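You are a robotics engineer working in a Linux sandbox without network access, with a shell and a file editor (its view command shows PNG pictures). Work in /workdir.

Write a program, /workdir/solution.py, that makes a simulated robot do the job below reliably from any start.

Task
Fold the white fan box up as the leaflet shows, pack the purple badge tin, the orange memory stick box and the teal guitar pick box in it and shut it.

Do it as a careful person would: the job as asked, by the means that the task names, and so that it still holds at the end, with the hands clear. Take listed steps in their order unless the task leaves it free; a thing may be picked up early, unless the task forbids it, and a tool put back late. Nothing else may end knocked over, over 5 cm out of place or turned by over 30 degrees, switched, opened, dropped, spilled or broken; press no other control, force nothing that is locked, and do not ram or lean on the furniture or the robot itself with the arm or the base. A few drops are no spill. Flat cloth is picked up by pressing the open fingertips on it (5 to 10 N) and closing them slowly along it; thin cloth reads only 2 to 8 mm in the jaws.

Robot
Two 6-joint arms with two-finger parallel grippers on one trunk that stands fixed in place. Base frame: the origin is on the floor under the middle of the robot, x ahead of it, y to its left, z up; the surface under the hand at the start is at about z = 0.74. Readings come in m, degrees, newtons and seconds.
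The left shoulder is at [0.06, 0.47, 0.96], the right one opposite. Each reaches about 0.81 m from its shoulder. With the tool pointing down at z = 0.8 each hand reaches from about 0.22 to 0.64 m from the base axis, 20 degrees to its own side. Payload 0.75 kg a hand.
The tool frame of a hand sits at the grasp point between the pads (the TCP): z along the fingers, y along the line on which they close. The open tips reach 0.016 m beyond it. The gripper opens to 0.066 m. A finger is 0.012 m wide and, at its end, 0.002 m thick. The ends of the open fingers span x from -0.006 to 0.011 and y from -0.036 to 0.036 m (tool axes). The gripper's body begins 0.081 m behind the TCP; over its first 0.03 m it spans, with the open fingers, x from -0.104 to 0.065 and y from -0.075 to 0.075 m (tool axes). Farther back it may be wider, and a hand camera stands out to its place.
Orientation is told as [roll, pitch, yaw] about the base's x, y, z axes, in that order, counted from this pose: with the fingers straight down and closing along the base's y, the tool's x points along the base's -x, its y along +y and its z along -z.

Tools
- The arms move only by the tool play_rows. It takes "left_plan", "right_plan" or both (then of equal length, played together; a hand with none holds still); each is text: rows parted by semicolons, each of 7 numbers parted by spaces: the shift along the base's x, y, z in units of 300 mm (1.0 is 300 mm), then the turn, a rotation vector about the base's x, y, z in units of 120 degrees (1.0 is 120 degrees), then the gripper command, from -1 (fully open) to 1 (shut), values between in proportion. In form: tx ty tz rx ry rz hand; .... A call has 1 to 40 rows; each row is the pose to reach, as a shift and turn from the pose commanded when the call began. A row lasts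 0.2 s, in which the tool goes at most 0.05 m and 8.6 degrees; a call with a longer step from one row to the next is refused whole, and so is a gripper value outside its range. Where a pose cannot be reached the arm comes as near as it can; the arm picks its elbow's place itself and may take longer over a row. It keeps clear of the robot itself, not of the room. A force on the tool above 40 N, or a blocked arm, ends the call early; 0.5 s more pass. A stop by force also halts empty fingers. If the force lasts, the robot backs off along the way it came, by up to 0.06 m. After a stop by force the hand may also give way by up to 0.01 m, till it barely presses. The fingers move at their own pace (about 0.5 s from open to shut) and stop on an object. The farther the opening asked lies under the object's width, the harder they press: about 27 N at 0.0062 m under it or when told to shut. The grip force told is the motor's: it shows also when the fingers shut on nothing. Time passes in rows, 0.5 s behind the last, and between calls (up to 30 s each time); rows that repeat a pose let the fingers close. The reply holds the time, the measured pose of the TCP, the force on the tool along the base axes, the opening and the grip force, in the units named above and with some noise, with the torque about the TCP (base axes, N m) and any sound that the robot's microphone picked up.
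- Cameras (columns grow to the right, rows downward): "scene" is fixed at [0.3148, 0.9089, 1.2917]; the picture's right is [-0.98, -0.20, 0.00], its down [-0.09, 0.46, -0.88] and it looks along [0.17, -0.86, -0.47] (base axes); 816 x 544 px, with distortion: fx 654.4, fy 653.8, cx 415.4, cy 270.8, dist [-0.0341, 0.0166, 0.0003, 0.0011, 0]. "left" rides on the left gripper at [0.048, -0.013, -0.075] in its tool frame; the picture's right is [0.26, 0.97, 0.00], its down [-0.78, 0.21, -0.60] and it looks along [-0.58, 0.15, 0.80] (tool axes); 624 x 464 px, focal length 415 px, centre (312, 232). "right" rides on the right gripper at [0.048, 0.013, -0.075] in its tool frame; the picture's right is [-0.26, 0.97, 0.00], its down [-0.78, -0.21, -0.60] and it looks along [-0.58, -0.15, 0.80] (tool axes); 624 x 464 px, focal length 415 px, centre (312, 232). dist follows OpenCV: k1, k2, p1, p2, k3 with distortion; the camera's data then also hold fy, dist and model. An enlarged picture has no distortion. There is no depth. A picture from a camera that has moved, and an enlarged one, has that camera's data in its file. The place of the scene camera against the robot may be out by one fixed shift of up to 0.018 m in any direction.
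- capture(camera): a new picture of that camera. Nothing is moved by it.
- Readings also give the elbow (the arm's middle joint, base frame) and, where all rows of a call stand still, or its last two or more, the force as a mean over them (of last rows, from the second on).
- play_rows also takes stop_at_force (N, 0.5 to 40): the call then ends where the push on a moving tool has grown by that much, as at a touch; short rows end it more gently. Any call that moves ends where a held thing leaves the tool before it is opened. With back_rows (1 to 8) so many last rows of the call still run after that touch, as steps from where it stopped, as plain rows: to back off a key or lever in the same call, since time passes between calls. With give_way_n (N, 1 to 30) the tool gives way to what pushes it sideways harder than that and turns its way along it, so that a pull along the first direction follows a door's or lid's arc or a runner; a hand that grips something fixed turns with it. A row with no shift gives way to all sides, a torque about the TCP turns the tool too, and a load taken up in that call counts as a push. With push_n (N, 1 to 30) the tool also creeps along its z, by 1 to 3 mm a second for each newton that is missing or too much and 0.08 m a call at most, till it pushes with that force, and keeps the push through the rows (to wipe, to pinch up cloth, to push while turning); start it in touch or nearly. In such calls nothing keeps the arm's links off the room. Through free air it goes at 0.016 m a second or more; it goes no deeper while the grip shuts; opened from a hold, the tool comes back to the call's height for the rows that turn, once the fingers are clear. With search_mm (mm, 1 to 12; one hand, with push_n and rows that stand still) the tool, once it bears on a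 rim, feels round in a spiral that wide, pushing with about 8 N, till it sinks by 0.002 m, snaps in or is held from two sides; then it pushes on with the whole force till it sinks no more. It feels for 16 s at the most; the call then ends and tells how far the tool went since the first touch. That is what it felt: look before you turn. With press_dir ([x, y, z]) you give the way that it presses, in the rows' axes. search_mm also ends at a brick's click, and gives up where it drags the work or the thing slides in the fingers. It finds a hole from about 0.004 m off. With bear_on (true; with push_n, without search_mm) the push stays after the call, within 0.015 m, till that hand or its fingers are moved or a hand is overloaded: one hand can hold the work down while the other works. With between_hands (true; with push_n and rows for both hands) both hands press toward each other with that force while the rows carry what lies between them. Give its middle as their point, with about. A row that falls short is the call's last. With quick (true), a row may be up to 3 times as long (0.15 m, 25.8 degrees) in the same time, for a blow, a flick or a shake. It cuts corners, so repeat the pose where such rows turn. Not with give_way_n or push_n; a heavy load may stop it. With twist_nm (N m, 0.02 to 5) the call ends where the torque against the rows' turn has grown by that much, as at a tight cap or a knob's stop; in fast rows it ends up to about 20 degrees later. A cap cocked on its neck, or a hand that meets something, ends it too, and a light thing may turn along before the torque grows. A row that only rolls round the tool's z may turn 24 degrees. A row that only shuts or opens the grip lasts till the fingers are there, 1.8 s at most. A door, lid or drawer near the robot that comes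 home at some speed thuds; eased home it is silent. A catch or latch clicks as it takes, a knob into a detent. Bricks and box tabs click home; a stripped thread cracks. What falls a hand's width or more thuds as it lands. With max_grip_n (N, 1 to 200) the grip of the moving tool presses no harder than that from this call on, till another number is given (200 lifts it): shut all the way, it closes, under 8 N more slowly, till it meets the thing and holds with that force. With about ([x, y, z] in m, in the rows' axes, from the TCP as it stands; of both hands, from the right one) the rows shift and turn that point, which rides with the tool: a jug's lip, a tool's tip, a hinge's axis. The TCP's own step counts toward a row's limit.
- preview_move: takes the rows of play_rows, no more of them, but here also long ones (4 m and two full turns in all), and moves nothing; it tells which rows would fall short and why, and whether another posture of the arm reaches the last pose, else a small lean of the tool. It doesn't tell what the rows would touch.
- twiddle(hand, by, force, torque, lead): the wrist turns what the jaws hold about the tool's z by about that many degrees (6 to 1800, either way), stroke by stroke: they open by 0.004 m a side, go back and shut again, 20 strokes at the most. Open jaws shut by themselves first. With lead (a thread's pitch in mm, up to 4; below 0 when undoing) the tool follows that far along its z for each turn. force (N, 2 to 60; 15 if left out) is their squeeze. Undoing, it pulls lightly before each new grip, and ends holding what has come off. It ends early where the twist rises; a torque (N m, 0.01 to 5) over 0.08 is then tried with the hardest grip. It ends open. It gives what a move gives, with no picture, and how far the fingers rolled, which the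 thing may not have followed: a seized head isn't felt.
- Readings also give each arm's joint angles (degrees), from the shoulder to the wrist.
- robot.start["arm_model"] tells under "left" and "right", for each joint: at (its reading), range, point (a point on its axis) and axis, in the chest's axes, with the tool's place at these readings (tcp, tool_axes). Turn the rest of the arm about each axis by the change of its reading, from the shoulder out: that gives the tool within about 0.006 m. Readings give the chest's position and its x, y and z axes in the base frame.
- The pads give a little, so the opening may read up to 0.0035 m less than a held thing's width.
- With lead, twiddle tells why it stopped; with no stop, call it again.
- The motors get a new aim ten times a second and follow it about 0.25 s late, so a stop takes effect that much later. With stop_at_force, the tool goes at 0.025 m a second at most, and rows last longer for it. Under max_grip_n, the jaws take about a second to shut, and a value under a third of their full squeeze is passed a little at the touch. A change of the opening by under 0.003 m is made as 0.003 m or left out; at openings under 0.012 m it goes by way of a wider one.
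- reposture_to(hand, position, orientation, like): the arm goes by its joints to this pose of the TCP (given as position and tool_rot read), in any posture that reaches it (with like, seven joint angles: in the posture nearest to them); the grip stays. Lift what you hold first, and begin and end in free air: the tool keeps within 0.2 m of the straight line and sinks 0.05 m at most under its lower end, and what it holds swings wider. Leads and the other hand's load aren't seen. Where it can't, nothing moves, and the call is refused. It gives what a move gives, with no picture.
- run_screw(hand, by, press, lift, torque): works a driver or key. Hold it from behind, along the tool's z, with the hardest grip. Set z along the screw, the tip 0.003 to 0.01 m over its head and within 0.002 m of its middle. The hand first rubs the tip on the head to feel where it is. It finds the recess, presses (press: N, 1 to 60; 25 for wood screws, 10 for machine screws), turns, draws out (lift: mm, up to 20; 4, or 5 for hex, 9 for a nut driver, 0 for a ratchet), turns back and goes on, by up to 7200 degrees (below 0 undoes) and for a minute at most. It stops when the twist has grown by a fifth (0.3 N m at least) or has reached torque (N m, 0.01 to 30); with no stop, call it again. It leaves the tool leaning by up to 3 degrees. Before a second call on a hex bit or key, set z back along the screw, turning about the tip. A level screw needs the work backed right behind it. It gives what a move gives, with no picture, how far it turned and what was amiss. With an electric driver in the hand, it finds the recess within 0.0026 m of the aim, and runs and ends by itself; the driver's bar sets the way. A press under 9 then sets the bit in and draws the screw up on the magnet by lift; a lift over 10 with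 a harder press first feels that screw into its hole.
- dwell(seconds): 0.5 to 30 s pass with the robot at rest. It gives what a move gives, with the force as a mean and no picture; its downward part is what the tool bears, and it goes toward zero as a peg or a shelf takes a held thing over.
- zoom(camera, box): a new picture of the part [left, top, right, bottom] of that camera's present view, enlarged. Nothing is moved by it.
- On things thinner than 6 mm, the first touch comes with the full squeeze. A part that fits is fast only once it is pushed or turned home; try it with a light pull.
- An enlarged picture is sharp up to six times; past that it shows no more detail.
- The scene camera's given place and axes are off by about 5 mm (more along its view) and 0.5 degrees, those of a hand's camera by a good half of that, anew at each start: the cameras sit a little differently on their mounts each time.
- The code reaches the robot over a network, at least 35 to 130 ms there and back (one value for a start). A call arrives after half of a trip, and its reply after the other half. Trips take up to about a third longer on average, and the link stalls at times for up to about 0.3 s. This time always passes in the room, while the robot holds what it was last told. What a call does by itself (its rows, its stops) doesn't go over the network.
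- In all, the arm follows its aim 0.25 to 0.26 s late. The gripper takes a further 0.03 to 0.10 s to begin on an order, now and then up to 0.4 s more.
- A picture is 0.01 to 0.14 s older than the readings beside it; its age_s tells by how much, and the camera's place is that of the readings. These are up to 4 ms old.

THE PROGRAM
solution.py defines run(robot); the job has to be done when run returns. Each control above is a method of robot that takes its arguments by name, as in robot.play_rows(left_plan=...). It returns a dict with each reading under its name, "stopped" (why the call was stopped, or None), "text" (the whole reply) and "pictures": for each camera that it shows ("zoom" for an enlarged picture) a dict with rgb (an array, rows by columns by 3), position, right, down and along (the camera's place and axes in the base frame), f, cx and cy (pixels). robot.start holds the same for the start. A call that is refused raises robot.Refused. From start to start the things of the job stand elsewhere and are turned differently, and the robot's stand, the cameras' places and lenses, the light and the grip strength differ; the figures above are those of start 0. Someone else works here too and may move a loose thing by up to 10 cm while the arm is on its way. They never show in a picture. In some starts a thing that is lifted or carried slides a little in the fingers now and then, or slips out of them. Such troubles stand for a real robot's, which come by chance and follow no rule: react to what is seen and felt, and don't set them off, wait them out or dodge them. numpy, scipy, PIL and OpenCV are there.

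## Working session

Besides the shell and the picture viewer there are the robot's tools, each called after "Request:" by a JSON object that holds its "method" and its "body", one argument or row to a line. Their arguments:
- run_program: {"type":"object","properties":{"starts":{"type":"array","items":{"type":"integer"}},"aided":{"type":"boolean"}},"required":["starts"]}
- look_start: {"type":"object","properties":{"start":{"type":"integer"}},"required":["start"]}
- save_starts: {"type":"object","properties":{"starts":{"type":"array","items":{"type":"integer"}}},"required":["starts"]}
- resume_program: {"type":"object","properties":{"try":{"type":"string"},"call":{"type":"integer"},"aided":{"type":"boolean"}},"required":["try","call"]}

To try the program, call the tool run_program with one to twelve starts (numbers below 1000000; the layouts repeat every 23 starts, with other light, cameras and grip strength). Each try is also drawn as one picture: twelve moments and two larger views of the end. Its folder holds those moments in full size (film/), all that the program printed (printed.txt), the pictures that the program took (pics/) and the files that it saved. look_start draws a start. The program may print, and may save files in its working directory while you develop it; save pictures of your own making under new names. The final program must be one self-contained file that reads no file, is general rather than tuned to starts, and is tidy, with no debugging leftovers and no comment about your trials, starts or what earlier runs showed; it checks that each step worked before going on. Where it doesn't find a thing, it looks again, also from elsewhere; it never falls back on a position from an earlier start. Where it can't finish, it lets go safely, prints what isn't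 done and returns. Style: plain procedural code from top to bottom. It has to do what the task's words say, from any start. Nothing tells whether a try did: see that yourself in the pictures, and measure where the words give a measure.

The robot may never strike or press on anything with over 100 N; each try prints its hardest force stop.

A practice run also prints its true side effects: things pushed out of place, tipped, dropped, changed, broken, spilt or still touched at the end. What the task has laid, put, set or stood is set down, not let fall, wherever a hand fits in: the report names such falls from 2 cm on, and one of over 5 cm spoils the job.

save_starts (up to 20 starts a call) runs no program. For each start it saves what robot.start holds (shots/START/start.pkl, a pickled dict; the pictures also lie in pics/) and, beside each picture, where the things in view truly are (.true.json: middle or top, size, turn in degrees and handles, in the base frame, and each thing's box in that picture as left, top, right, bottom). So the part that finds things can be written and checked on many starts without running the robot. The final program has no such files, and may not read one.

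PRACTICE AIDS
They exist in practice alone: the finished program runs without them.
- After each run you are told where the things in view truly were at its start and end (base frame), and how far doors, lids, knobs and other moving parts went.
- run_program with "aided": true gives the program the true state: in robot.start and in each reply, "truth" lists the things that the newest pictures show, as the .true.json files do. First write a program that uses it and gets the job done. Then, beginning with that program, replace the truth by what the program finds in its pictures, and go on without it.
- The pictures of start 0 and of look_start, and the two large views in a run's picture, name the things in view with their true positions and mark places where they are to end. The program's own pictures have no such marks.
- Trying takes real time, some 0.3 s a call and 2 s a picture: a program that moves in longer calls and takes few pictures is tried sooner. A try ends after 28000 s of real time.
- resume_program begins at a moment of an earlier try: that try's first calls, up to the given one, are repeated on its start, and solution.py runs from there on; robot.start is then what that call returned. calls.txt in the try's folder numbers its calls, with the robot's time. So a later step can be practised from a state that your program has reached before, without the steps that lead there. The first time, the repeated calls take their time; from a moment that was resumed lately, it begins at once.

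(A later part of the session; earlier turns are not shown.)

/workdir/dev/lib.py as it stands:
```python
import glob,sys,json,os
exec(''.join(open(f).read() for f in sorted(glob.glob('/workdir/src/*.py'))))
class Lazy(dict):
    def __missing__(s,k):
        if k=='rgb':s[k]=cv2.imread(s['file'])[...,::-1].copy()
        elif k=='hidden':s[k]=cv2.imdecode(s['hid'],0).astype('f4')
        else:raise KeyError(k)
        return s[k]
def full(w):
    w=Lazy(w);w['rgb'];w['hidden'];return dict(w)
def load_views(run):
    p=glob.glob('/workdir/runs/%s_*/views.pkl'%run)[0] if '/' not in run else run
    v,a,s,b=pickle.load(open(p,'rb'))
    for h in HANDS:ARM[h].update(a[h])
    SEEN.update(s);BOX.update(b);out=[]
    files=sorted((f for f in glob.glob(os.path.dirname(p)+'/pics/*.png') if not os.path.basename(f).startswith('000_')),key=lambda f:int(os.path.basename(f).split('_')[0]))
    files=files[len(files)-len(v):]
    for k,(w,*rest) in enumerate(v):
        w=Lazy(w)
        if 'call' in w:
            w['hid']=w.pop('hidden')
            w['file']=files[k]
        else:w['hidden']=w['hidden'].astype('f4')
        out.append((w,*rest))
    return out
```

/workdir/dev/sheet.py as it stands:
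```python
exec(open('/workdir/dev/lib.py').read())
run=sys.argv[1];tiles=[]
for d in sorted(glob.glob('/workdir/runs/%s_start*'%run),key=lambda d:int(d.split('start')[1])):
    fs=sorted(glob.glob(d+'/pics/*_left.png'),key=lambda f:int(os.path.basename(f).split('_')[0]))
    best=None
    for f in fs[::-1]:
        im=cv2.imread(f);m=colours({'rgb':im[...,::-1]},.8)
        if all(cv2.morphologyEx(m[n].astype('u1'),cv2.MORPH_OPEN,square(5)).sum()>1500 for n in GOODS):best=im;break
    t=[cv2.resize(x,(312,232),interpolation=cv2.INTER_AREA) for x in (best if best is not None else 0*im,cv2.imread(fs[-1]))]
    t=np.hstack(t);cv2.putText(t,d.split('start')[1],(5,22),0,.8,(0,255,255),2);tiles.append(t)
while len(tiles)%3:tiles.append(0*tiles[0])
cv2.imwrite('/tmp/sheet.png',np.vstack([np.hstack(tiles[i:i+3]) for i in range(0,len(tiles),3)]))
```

View /tmp/v.png

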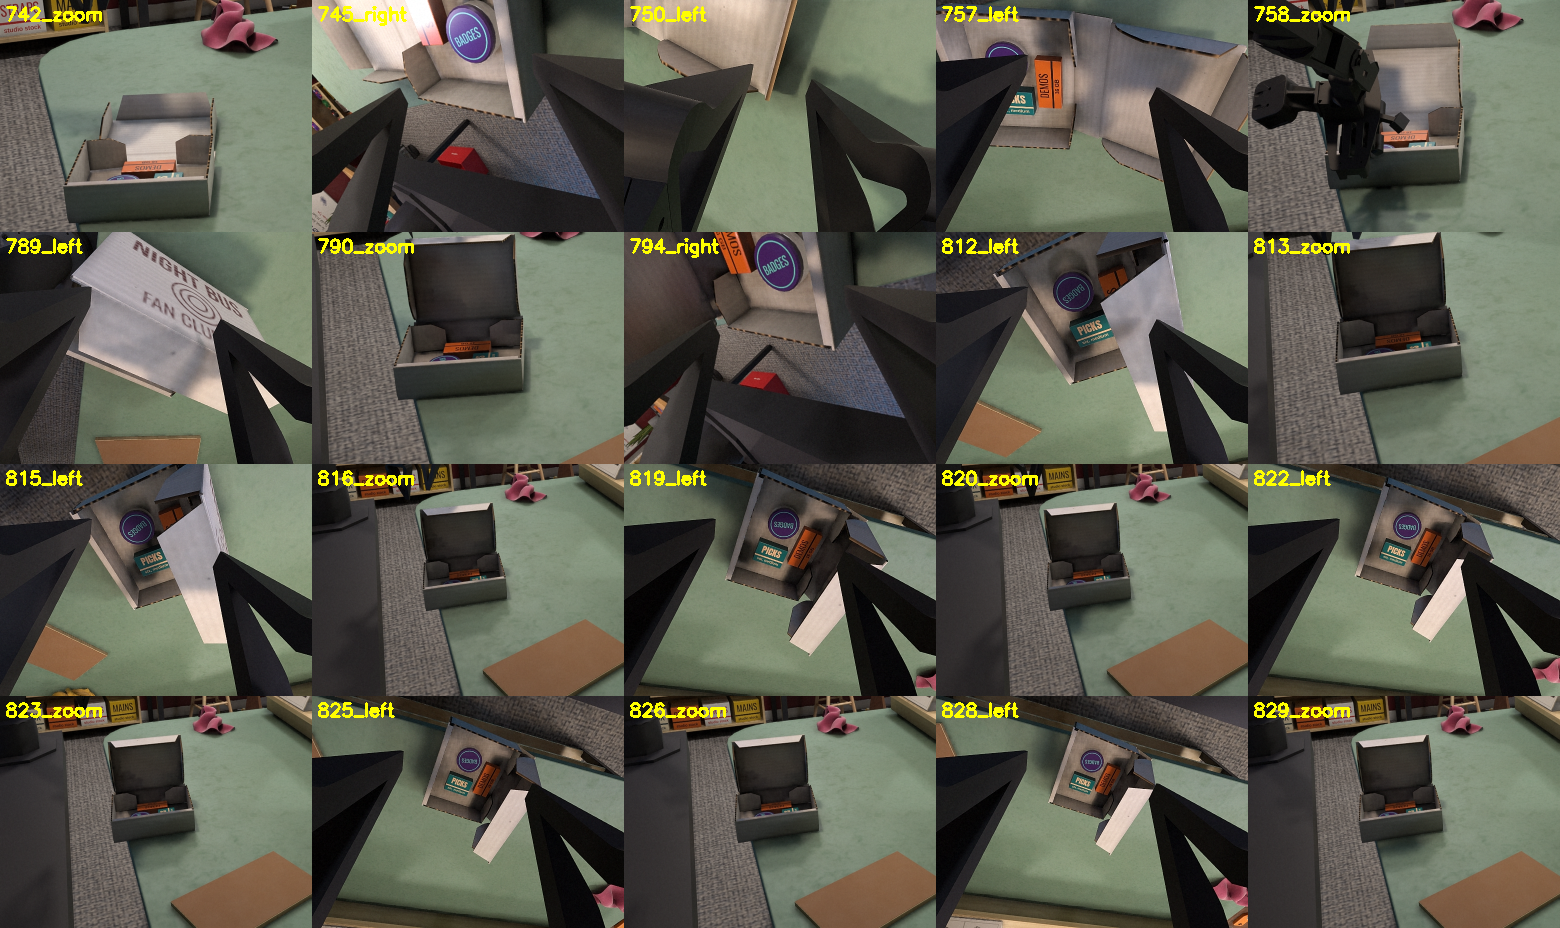

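```bash
cd /workdir; cmp solution.py dev/final_132.py && echo same; wc -l src/*.py solution.py; python3 dev/sheet.py 133
```

```text
same
   426 src/a_arm.py
   420 src/b_card.py
   236 src/c_cal.py
   545 src/d_fold.py
   282 src/e_goods.py
   308 src/f_job.py
    86 src/z_dev.py
  2152 solution.py
  4455 total
```

```bash
cd /workdir; cat src/f_job.py
```

```text
# ---------------------------------------------------------------- the job

# Working places of the box, chosen for the arms' reach
FOR_SIDES, FOR_WINGS = (.41, .343, -110), (.35, .365, -110)
FOR_FRONT, FOR_LID = (.40, .39, 170, (-.14, -.24)), (.385, .185, -18, (.05, .4))
TO_TABS = (.40, .38, -150), (.40, .37, -110), (.395, .225, -90)


def angle(*names):
    return sum(BOX['angles'][name] for name in names)


def do(step, *args, **options):
    """Do a step; if the box turns out to lie elsewhere, find it and begin the step again."""
    for _ in range(4):
        try:
            result = step(*args, **options)
            BOX['confirmed'] = False
            return result
        except Moved:
            print('MOVED')  # DEV
            before = BOX['pose']
            survey(*BOX.get('last survey', ()))
            BOX['confirmed'] = apart(before, BOX['pose'])[0] < .008
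    raise Stuck('the box keeps moving')


def lay_out():
    """Bring the flat blank to where its sides are folded. While it is turned, the wing that is pushed stays well on the
    table and off the ledge."""
    def to_turn():
        return (FOR_SIDES[2] - heading(BOX['pose'][:, 0]) + 180) % 360 - 180
    height = .0025
    for _ in range(24):
        before = to_turn()
        turn = np.clip(before, -45, 45) * (abs(before) > 4)
        spot = place(*FOR_SIDES)[:3, 3] + BOX['pose'][:3, 3] - nudged(turn)[:3, 3]
        wing = BOX['pose'][:3, :2] @ [np.sign(turn) * .135, .18]
        spot -= STATE['ledge'][0] * max(.14 - off_ledge(spot + wing), 0)
        spot[0] = max(spot[0], .33 - wing[0])
        if np.linalg.norm(spot - BOX['pose'][:3, 3]) > (.025 if turn else .012):
            drag('left', spot)
            survey()
        elif turn:
            free = do(nudge, 'left', turn, height)
            survey()
            height += .0009 if not free else -.0007 if (before - to_turn()) / turn < .4 else 0
        else:
            return
        say('brought %.1f' % (height * 1000))  # DEV
    raise Stuck('the flat box does not move')


def bring(spot, within=.014):
    """Carry the box to where the next folds are made."""
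    goal = station(*spot)
    for _ in range(6):
        distance, turn = apart(BOX['pose'], goal)
        if distance < within and turn < 350 * within:
            return
        if ARM['right']['push'].any() or lowest('right', ARM['right']['q']) < .05:
            let_go('right')
            park('right')
        do(carry, 'left', between(BOX['pose'], goal, min(1, 100 / max(turn, 1))))
        survey()
        say('brought')  # DEV
    raise Stuck('the box does not move')


def keep_hold():
    """See that the right hand holds the lid down on the table."""
    if ARM['right'].get('lost') or not ARM['right']['push'].any() or force('right')[2] < 6:
        let_go('right')
        hold_lid()


def raise_side(name, ears):
    """Pinch a side wall again and again, until it stays upright: only then do its ears fit under the front wall.
    Bending it right over splays them a little."""
    right_over = 0
    for _ in range(12):
        before = angle(name)
        if right_over >= (3 if before > 86.5 else 7):
            break
        do(pinch, 'left', name, 165, most=42 if before > 50 else 38)
        if before > 50:
            right_over += 1
            BOX['angles'].update({ear: min(angle(ear) - 2, -6) for ear in ears})
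        survey([(name, before - 8, min(before + 55, 105))], EDGES[name][1] / 2000)
    if angle(name) < 78:
        raise Stuck('a side wall does not stay up')


def raise_sides():
    lay_out()
    for side in 'LR':
        raise_side('side' + side, ('front_ear' + side, 'back_ear' + side))


def fold_ears():
    bring(FOR_FRONT)
    survey([(name, -30, 10) for name in PANELS if 'ear' in name])
    do(calibrate_right)
    for name in ('back_earL', 'back_earR', 'front_earL', 'front_earR'):
        for _ in range(3):
            if angle(name) > 74:
                break
            keep_hold()
            do(fold_ear, 'left', name, 165)
            survey([(name, angle(name) - 5, 100)], *np.sign(PANELS[name][3][0]) * .04)
        if angle(name) < 68:
            raise Stuck('an ear does not stay in')


def crease_front():
    """Bend the three creases of the front wall beforehand, so that it rolls over where it should."""
    for _ in range(5):
        if angle('top', 'inner') > 42:
            break
        keep_hold()
        do(pinch, 'left', 'inner', 88)
        survey([('inner', angle('inner') - 5, 70)], v=-.1)
        BOX['angles'].update(top=.22 * angle('top', 'inner'), inner=.78 * angle('top', 'inner'))
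    keep_hold()
    do(bend_strip, 'left')
    BOX['angles']['inner'] = 45
    survey([('top', 10, 50)], v=-.1)
    for _ in range(5):
        if angle('front') > 33:
            break
        keep_hold()
        do(pinch, 'left', 'front', 76)
        survey([('front', angle('front') - 5, 60)], v=-.08)


def fold_front():
    """Roll the front wall over the ears and press its tabs home. It springs open again if they have not caught."""
    sprung = [dict(front=f, top=t, inner=i) for f in range(36, 63, 3)
              for t, i in ((27, 44), (30, 52), (33, 61), (37, 70))]
    for _ in range(6):
        bring(FOR_FRONT, .025)
        keep_hold()
        seated = STATE['clicked'] = False
        if do(roll_front):
            let_go('right')
            park('right')
            haul([place(*spot) for spot in TO_TABS])
            seated = seat_tabs()
            park('right')
            haul([place(*FOR_WINGS)])
        unclamp()
        if not seated:
            BOX['angles'].update(dict.fromkeys(HELD_BY_FRONT, 85), **WALL_SPRUNG)
            likeliest(survey([('front', 50, 50)]), [WALL_ROLLED] + sprung)
        if seated or angle('front') > 80:
            BOX['angles'].update(dict.fromkeys(HELD_BY_FRONT, 89), **WALL_ROLLED)
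            survey()
            return
    raise Stuck('the front wall does not stay rolled')


def pack(name):
    """The left hand sets a good in the box. If it cannot take it from straight above, it is first brought nearer, and
    if the fingers find no room or no hold, it is drawn clear."""
    T, misses, drawn = None, 0, 0
    for _ in range(16):
        T, beside = find_good(name, T)
        if is_packed(name, T, .018 if drawn < 3 else .1):
            return
        bring(FOR_WINGS)
        heeded = beside if drawn < 3 else beside[:1]
        plan = plan_packing(name, T, heeded)
        way = ('left', *plan) if plan else plan_relay(name, T, heeded, free_spot())
        if way is None or misses == 2:
            draw_clear(T, beside)
            survey()
            misses, drawn = 0, drawn + 1
            continue
        h, G, goal = way
        misses = 0 if take(h, name, T, G) else misses + 1
        if misses:
            continue
        go_over(h, BOX['pose'] @ goal if plan else goal)
        try:
            if plan:
                refresh(h, .3)
                goal = BOX['pose'] @ goal
            set_down(h, goal)
            T = goal @ inv(G)
        except Moved:
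            put_back(h)
            survey()
    raise Stuck('the %s does not get into the box' % name)


def pack_goods():
    for name in GOODS:
        pack(name)


def fold_wings():
    make_way('left')
    bring(FOR_WINGS)
    for name in ('wingL', 'wingR'):
        for _ in range(9):
            before = angle(name)
            if before > 87:
                break
            do(pinch, 'left', name, 170, .18)
            survey([(name, before - 5, min(before + 55, 105))], EDGES[name][1] / 2000, .18)
        if angle(name) < 80:
            raise Stuck('a wing does not stay up')


def fold_tuck():
    bring(FOR_LID)
    for _ in range(7):
        before = angle('tuck')
        if before > 56:
            break
        do(pinch, 'left', 'tuck', 85 if before < 38 else 104, most=30 if before < 38 else 34)
        survey([('tuck', before - 5, 80)], v=.2)
    if angle('tuck') < 45:
        raise Stuck('the tuck does not stay bent')


def raise_lid():
    for _ in range(3):
        do(lift_lid)
        views = survey([('back', angle('back'), angle('back'))], v=.1)
        likeliest(views, [dict(back=b, lid=l) for b in range(0, 40, 3) for l in range(2, 33, 3)])
        if angle('back') > 17:
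            return
    raise Stuck('the lid does not stay raised')


def lid_lies(may_lie=True):
    """Look whether the lid lies on the box or has sprung up again."""
    park('right')
    lying = [dict(back=b, lid=a, tuck=180 - a) for b in (89, 85) for a in range(90, 74, -3)]
    sprung = [dict(back=b, lid=a, tuck=t) for b in range(20, 60, 3) for a in range(32, 51, 3) for t in (15, 40, 65)]
    likeliest(sight([0, 0, .02], ['back'], shapes=[LID_SHUT] * may_lie + [LID_SPRUNG]), lying * may_lie + sprung)
    BOX['last survey'] = [('back', angle('back'), angle('back'))], 0, 0
    return angle('back', 'lid') > 150


def shut():
    for _ in range(3):
        make_way('right')
        shift = do(steady)
        if angle('back', 'lid') < 10:
            raise_lid()
        STATE['shift'] = shift; save('sL')  # DEV
        shut_lid(shift)
        if lid_lies() and lid_lies(may_lie=press_lid()):
            return
    raise Stuck('the lid is not shut')


def get_ready():
    find_ledge()
    for h in HANDS:
        resync(h)
        park(h)
    for _ in range(3):
        find_blank()
        with suppress(Moved):
            calibrate('left', (-.08, .12))
            park('left')
            calibrate_scene()
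            return
    raise Stuck('the box is not seen clearly')


def stand_clear():
    """Set down and let go of whatever is held, and take both hands out of the way."""
    for h in HANDS:
        with suppress(Stuck, STATE['robot'].Refused):
            if ARM[h]['load']:
                put_back(h)
        with suppress(Stuck, STATE['robot'].Refused):
            move(h, [aim(h)] * 3, min(opening(h) + .012, OPEN))
            move(h, [lifted(aim(h), .05)])
    for h in HANDS:
        with suppress(Stuck, STATE['robot'].Refused):
            park(h)


STEPS = [get_ready, raise_sides, fold_ears, crease_front, fold_front, pack_goods, fold_wings, fold_tuck, shut]


def job(robot, first=0):
    for i, step in enumerate(STEPS):
        if i < first:  # DEV
            continue  # DEV
        try:
            step()
            say('== ' + step.__name__); save('t%d' % (i + 1))  # DEV
        except Exception as why:
            left_over = ', '.join(s.__name__.replace('_', ' ') for s in STEPS[i:])
            print('Stopped: %s. Not done: %s.' % (str(why) or 'the box is not where it was seen', left_over))
            import traceback, sys; traceback.print_exc(file=sys.stdout); save('tX')  # DEV
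            break
    else:
        print('The box is folded, packed and shut.')
    stand_clear()
```

```bash
cd /workdir; cat src/c_cal.py
```

```text
# ---------------------------------------------------------------- looking

ON_TABLE = np.array([1, 1, .01, .002, .002, 6])
MOUNT_DOUBT = [.003] * 3 + [.005] * 3
TABLE_DEPTH = .67  # from the table's near edge to the foot of the ledge
OVERHANG = .055  # how far the ledge's top juts out


def place(x, y, yaw):
    return pose([x, y, TABLE - .0005], rot(UP, yaw))


def find_ledge():
    """Find the table as a green strip in the scene camera's picture; the ledge runs along its far side."""
    pic = balanced(STATE['scene'], 'scene')
    grid = np.mgrid[-.1:1.2:.01, -.5:1:.01, TABLE:1].reshape(3, -1).T
    px = project(pic, camera_pose(pic), grid)[0].round().astype(int)
    seen = ((px >= 0) & (px < pic['rgb'].shape[1::-1])).all(1)
    grid, (column, row) = grid[seen], px[seen].T
    tint = np.column_stack([c[row, column] for c in channels(pic)[1:]])
    bare = colours(pic)['table'][row, column] & (np.linalg.norm(grid - [.5, .25, TABLE], axis=1) < .25)
    if not bare.any():
        raise Stuck('the table was not found')
    votes = (np.linalg.norm(tint - np.median(tint[bare], axis=0), axis=1) < .1) - .4
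    rated = []
    for towards in range(-60, 61, 2):
        depth = grid @ [cos(towards), sin(towards), 0]
        for far in np.arange(.7, 1.1, .01):
            rated.append((votes[(depth < far) & (depth > far - TABLE_DEPTH)].sum(), towards, far))
    _, towards, far = max(rated)
    print('ledge', towards, far)  # DEV
    STATE['ledge'] = np.array([cos(towards), sin(towards), 0]), far - OVERHANG


def off_ledge(points):
    """How far these points keep in front of the ledge."""
    normal, offset = STATE['ledge']
    return np.min(offset - points @ normal)


def station(x, y, yaw, hand=(0, 0)):
    """The box's pose at a working place. It is swung round the left shoulder if the hand, which gets as far as
    this u, v, would meet the ledge."""
    options = [turn_about(shoulder('left'), UP, -turn) @ place(x, y, yaw) for turn in range(25)]
    return next((T for T in options if off_ledge(apply(T, [*hand, 0])) > .025), options[-1])


def park(h):
    rest = pose([.3, .35, 1.05] if h == 'left' else [.33, -.35, 1.17], rot([0, 1, 0], -15) @ DOWN)
    travel(h, postures(h, rest)[0], OPEN)


def viewing_posture(h, target, distance, tilt, towards, spin):
    """Joint angles with which the hand's camera looks at a point from this far, tilted towards a heading."""
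    R = rot([-sin(towards), cos(towards), 0], -tilt) @ rot(UP, spin) @ DOWN
    ray = unit([-.45, .1 if h == 'left' else -.1, .9])
    T = pose(target - R @ (np.array([.048, 0, -.075]) + ray * distance), R)
    if T[2, 3] < TABLE + .09 or (R @ ray)[2] > -.6:
        return None
    return next((q for q in postures(h, T) if q[4] > 0 and abs(q[3]) < 80 and joint_room(h, q) > 5
                 and off_bar(h, q) > .03 and off_ledge(np.vstack(arm_bodies(h, q, OPEN))) > 0), None)


def overview(h, target, distance=.27, aside=0):
    """A picture from above a point, taken with the hand's wrist turned as little as possible, or by aside."""
    towards = heading(target - shoulder(h))
    for tilt in (0, 15, 30, 45):
        options = [viewing_posture(h, target, distance, tilt, towards, spin) for spin in range(0, 360, 15)]
        options = [q for q in options if q is not None]
        if options:
            travel(h, min(options, key=lambda q: np.abs(q - ARM[h]['q'] - [0, 0, 0, 0, 0, aside]).sum()), OPEN)
            return look(h)
    raise Stuck('the %s camera gets no view' % h)


def find_blank():
    """Search the table for the flat blank: with the scene camera, and failing that with the left hand's."""
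    for spot in (None, (.42, .2), (.42, .4), (.42, 0)):
        BOX.update(pose=place(*(spot or (.42, .2)), 0), angles=dict.fromkeys(PANELS, 0.0))
        view = look_from_afar(BOX['pose'][:3, 3], .55) if spot is None else overview('left', BOX['pose'][:3, 3], .42)
        view['slack'] = 12
        search(view, .27, 180)
        share, expected = fit([view], {'box': ON_TABLE * .01}, (20, 14, 10, 6, 4, 2, 1.5))
        print('blank', spot, expected, share)  # DEV
        if share > .6 and expected > 120:
            return
    raise Stuck('the flat box was not found')


def calibration_postures(h, area, count):
    """Very different postures in which the hand's camera sees this stretch of the blank."""
    rng = np.random.default_rng(1)
    options = [viewing_posture(h, apply(BOX['pose'], [rng.uniform(-.06, .06), rng.uniform(*area), 0]),
                               rng.uniform(.22, .36), rng.uniform(0, 45), rng.uniform(0, 360), rng.uniform(0, 360))
               for _ in range(600)]
    options = [q for q in options if q is not None]
    if len(options) < count:
        raise Stuck('the %s camera gets no view' % h)
    chosen = [min(options, key=lambda q: np.abs(q - ARM[h]['q']).sum())]
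    weights = [2, 1, 1, 1.5, 1.5, .7]
    while len(chosen) < count:
        chosen.append(max(options, key=lambda q: min(np.linalg.norm((q - c) * weights) for c in chosen)))
    return chosen


def calibrate(h, area, count=8):
    """Look at the card from several postures and work out the arm's joint offsets and its camera's place.
    The first joint's offset does not show in this way."""
    chosen, believed, views = calibration_postures(h, area, count), BOX['pose'], []
    while chosen:
        with suppress(Stuck):
            travel(h, chosen.pop(int(np.argmin([np.abs(q - ARM[h]['q']).max() for q in chosen]))), OPEN, .08)
            views.append(look(h))
    doubt = np.array([.01, .8, .8, 2.5, 1.5, 2])
    rng = np.random.default_rng(0)
    for attempt in range(12):
        offset = rng.normal(size=6) * doubt * (attempt > 0)
        ARM[h].update(q=ARM[h]['q'] - ARM[h]['offset'] + offset, offset=offset)
        SEEN[h], BOX['pose'] = np.zeros(6), believed
        fit([dict(view) for view in views], {'box': ON_TABLE * .02, h + ' joints': 1.5 * doubt},
            (70, 60, 50, 40, 30, 22, 16, 12, 8))
        share, _ = fit([dict(view) for view in views], {'box': ON_TABLE * .005, h + ' joints': doubt, h: MOUNT_DOUBT},
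                       (8, 5, 3, 2, 1.5, 1, 1))
        print(h, '%.2f' % share, ARM[h]['offset'], SEEN[h] * 1000)  # DEV
        if share > .62 - .01 * attempt:
            return
    BOX['pose'] = believed
    raise Moved


def calibrate_right():
    """Calibrate the right arm on the lid, then set both arms' first joints so that they see it in the same place."""
    seen = {'left': BOX['pose']}
    calibrate('right', (.1, .24), 7)
    seen['right'], BOX['pose'] = BOX['pose'], seen['left']
    lid = corners((-.06, .06), (.07, .2), (0,))

    def turned(h, degrees):
        return turn_about(apply(ARM[h]['chest'], ARM[h]['point'][0]), UP, degrees)

    def misfit(x):
        left, right = (apply(turned(h, a) @ seen[h], lid) for h, a in zip(HANDS, x))
        return np.r_[(left - right)[:, :2].ravel() / .004, x / 1.5]
    x = least_squares(misfit, [0, 0]).x
    print('waists', x, '%.1f' % np.abs(misfit(x)).max())  # DEV
    if np.abs(misfit(x)).max() > 2.7:
        raise Moved
    for h, a in zip(HANDS, x):
        change = np.r_[a * ARM[h]['axis'][0][2], np.zeros(5)]
        ARM[h].update(offset=ARM[h]['offset'] + change, q=ARM[h]['q'] + change)
    C = camera_pose(STATE['scene'])
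    mount = inv(C) @ turned('left', x[0]) @ C @ shifted(SEEN['scene'])
    SEEN['scene'], BOX['pose'] = np.r_[mount[:3, 3], log(mount[:3, :3])], turned('left', x[0]) @ BOX['pose']


def calibrate_scene():
    """Work out how the scene camera sits, from the blank whose place is known."""
    known = BOX['pose']
    view = look_from_afar(apply(known, [0, .05, 0]), .32)
    search(view, .07, 5)
    SEEN['scene'] = np.r_[camera_pose(view)[:3, :3].T @ (known[:3, 3] - BOX['pose'][:3, 3]), 0, 0, 0]
    BOX['pose'] = known
    share, _ = fit([view], {'scene': [.03] * 3 + [.01] * 3}, (20, 14, 10, 6, 4, 2, 1.5, 1))  # DEV+
    print('scene %.2f' % share, SEEN['scene'] * 1000)  # DEV


def match(views, searched, turn, leave_out, shape):
    """Fit the place of a box with these crease angles to the pictures, if need be after searching one of them, without
    changing the model. Returns the share of the edges found, the fitted model and the trimmed pictures."""
    before, views = dict(BOX), [dict(view) for view in views]
    BOX['angles'] = {**BOX['angles'], **shape}
    if searched is not None:
        search(views[searched], .14, turn)
    fit(views, {'box': ON_TABLE * .008}, (14, 10, 6), leave_out)
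    share, expected = fit(views, {'box': ON_TABLE * .004, **bent_creases(leave_out)}, (5, 4, 2.5, 1.5), leave_out)
    after = dict(BOX)
    BOX.update(before)
    return share * min(expected / 60, 1), after, views


def bent_creases(but):
    return {name: 1.5 for name, angle in BOX['angles'].items() if angle and name not in but}


def sight(target, leave_out, aside=0, shapes=({},)):
    """Find the box's place, in whichever of these shapes it is, with the left hand's camera and the scene camera.
    Returns their pictures."""
    misses = 0
    for _ in range(6):
        centre = apply(BOX['pose'], target)
        views = [dict(overview('left', centre, .27 + .04 * misses, aside + 70 * (misses > 1)), slack=2),
                 dict(look_from_afar(centre, .36 if misses else .24), slack=5)]
        for view in views:
            channels(view)
        matches = [max((match(views, None, 0, leave_out, shape) for shape in shapes), key=lambda m: m[0])]
        if matches[0][0] < .72 or apart(matches[0][1]['pose'], BOX['pose'])[0] > .006:
            matches += [match(views, i, 180 if misses else 45, leave_out, shape) for i in (0, 1) for shape in shapes]
        share, model, views = max(matches, key=lambda m: m[0])
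        print('  mt', *['%.2f/%.0f' % (m[0], 1000 * apart(m[1]['pose'], BOX['pose'])[0]) for m in matches], end='')  # DEV
        if share > (.3 if misses and apart(model['pose'], BOX['pose'])[0] < .012 else .5):
            BOX.update(model)
            if np.linalg.norm(apply(BOX['pose'], target) - centre) < .04:
                return views
        else:
            print(' LOST')  # DEV
            misses += 1
    raise Stuck('the box was lost from sight')


def survey(guesses=(), u=0.0, v=0.0):
    """Look at the box around u, v and bring the model up to date. guesses lists the creases that may have changed, each
    with its least and greatest angle. One that is not found there is sought more widely, from another side too."""
    names, views = [name for name, _, _ in guesses], []
    BOX['angles'].update({name: (low + high) / 2 for name, low, high in guesses})
    for aside, wider in ((0, 0), (70, 25)):
        views += sight([u, v, .02], names, aside)
        scores = [sweep(views, name, low - wider, high + wider / 2) for name, low, high in guesses]
        if min(scores, default=99) > 10:
            break
    share, _ = fit(views, {'box': ON_TABLE * .002, **bent_creases(names), **dict.fromkeys(names, 3)}, (3, 2, 1.5, 1))  # DEV+
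    BOX['last survey'] = [(name, BOX['angles'][name] - 20, BOX['angles'][name] + 20) for name in names], u, v
    compare(' sv %.2f %s' % (share, np.round(scores)), names)  # DEV
    return views


def refresh(h, least=.45):
    """Take the box's place from the hand's camera, close up."""
    before = BOX['pose']
    share, expected = fit([look(h)], {'box': ON_TABLE * .004}, (8, 5, 3, 2, 1))
    print('r%.2f/%.0f' % (share, 1000 * apart(before, BOX['pose'])[0]), end=' ')  # DEV
    if share < least and expected > 25:
        BOX['pose'] = before
        if not BOX.get('confirmed'):
            raise Moved
```

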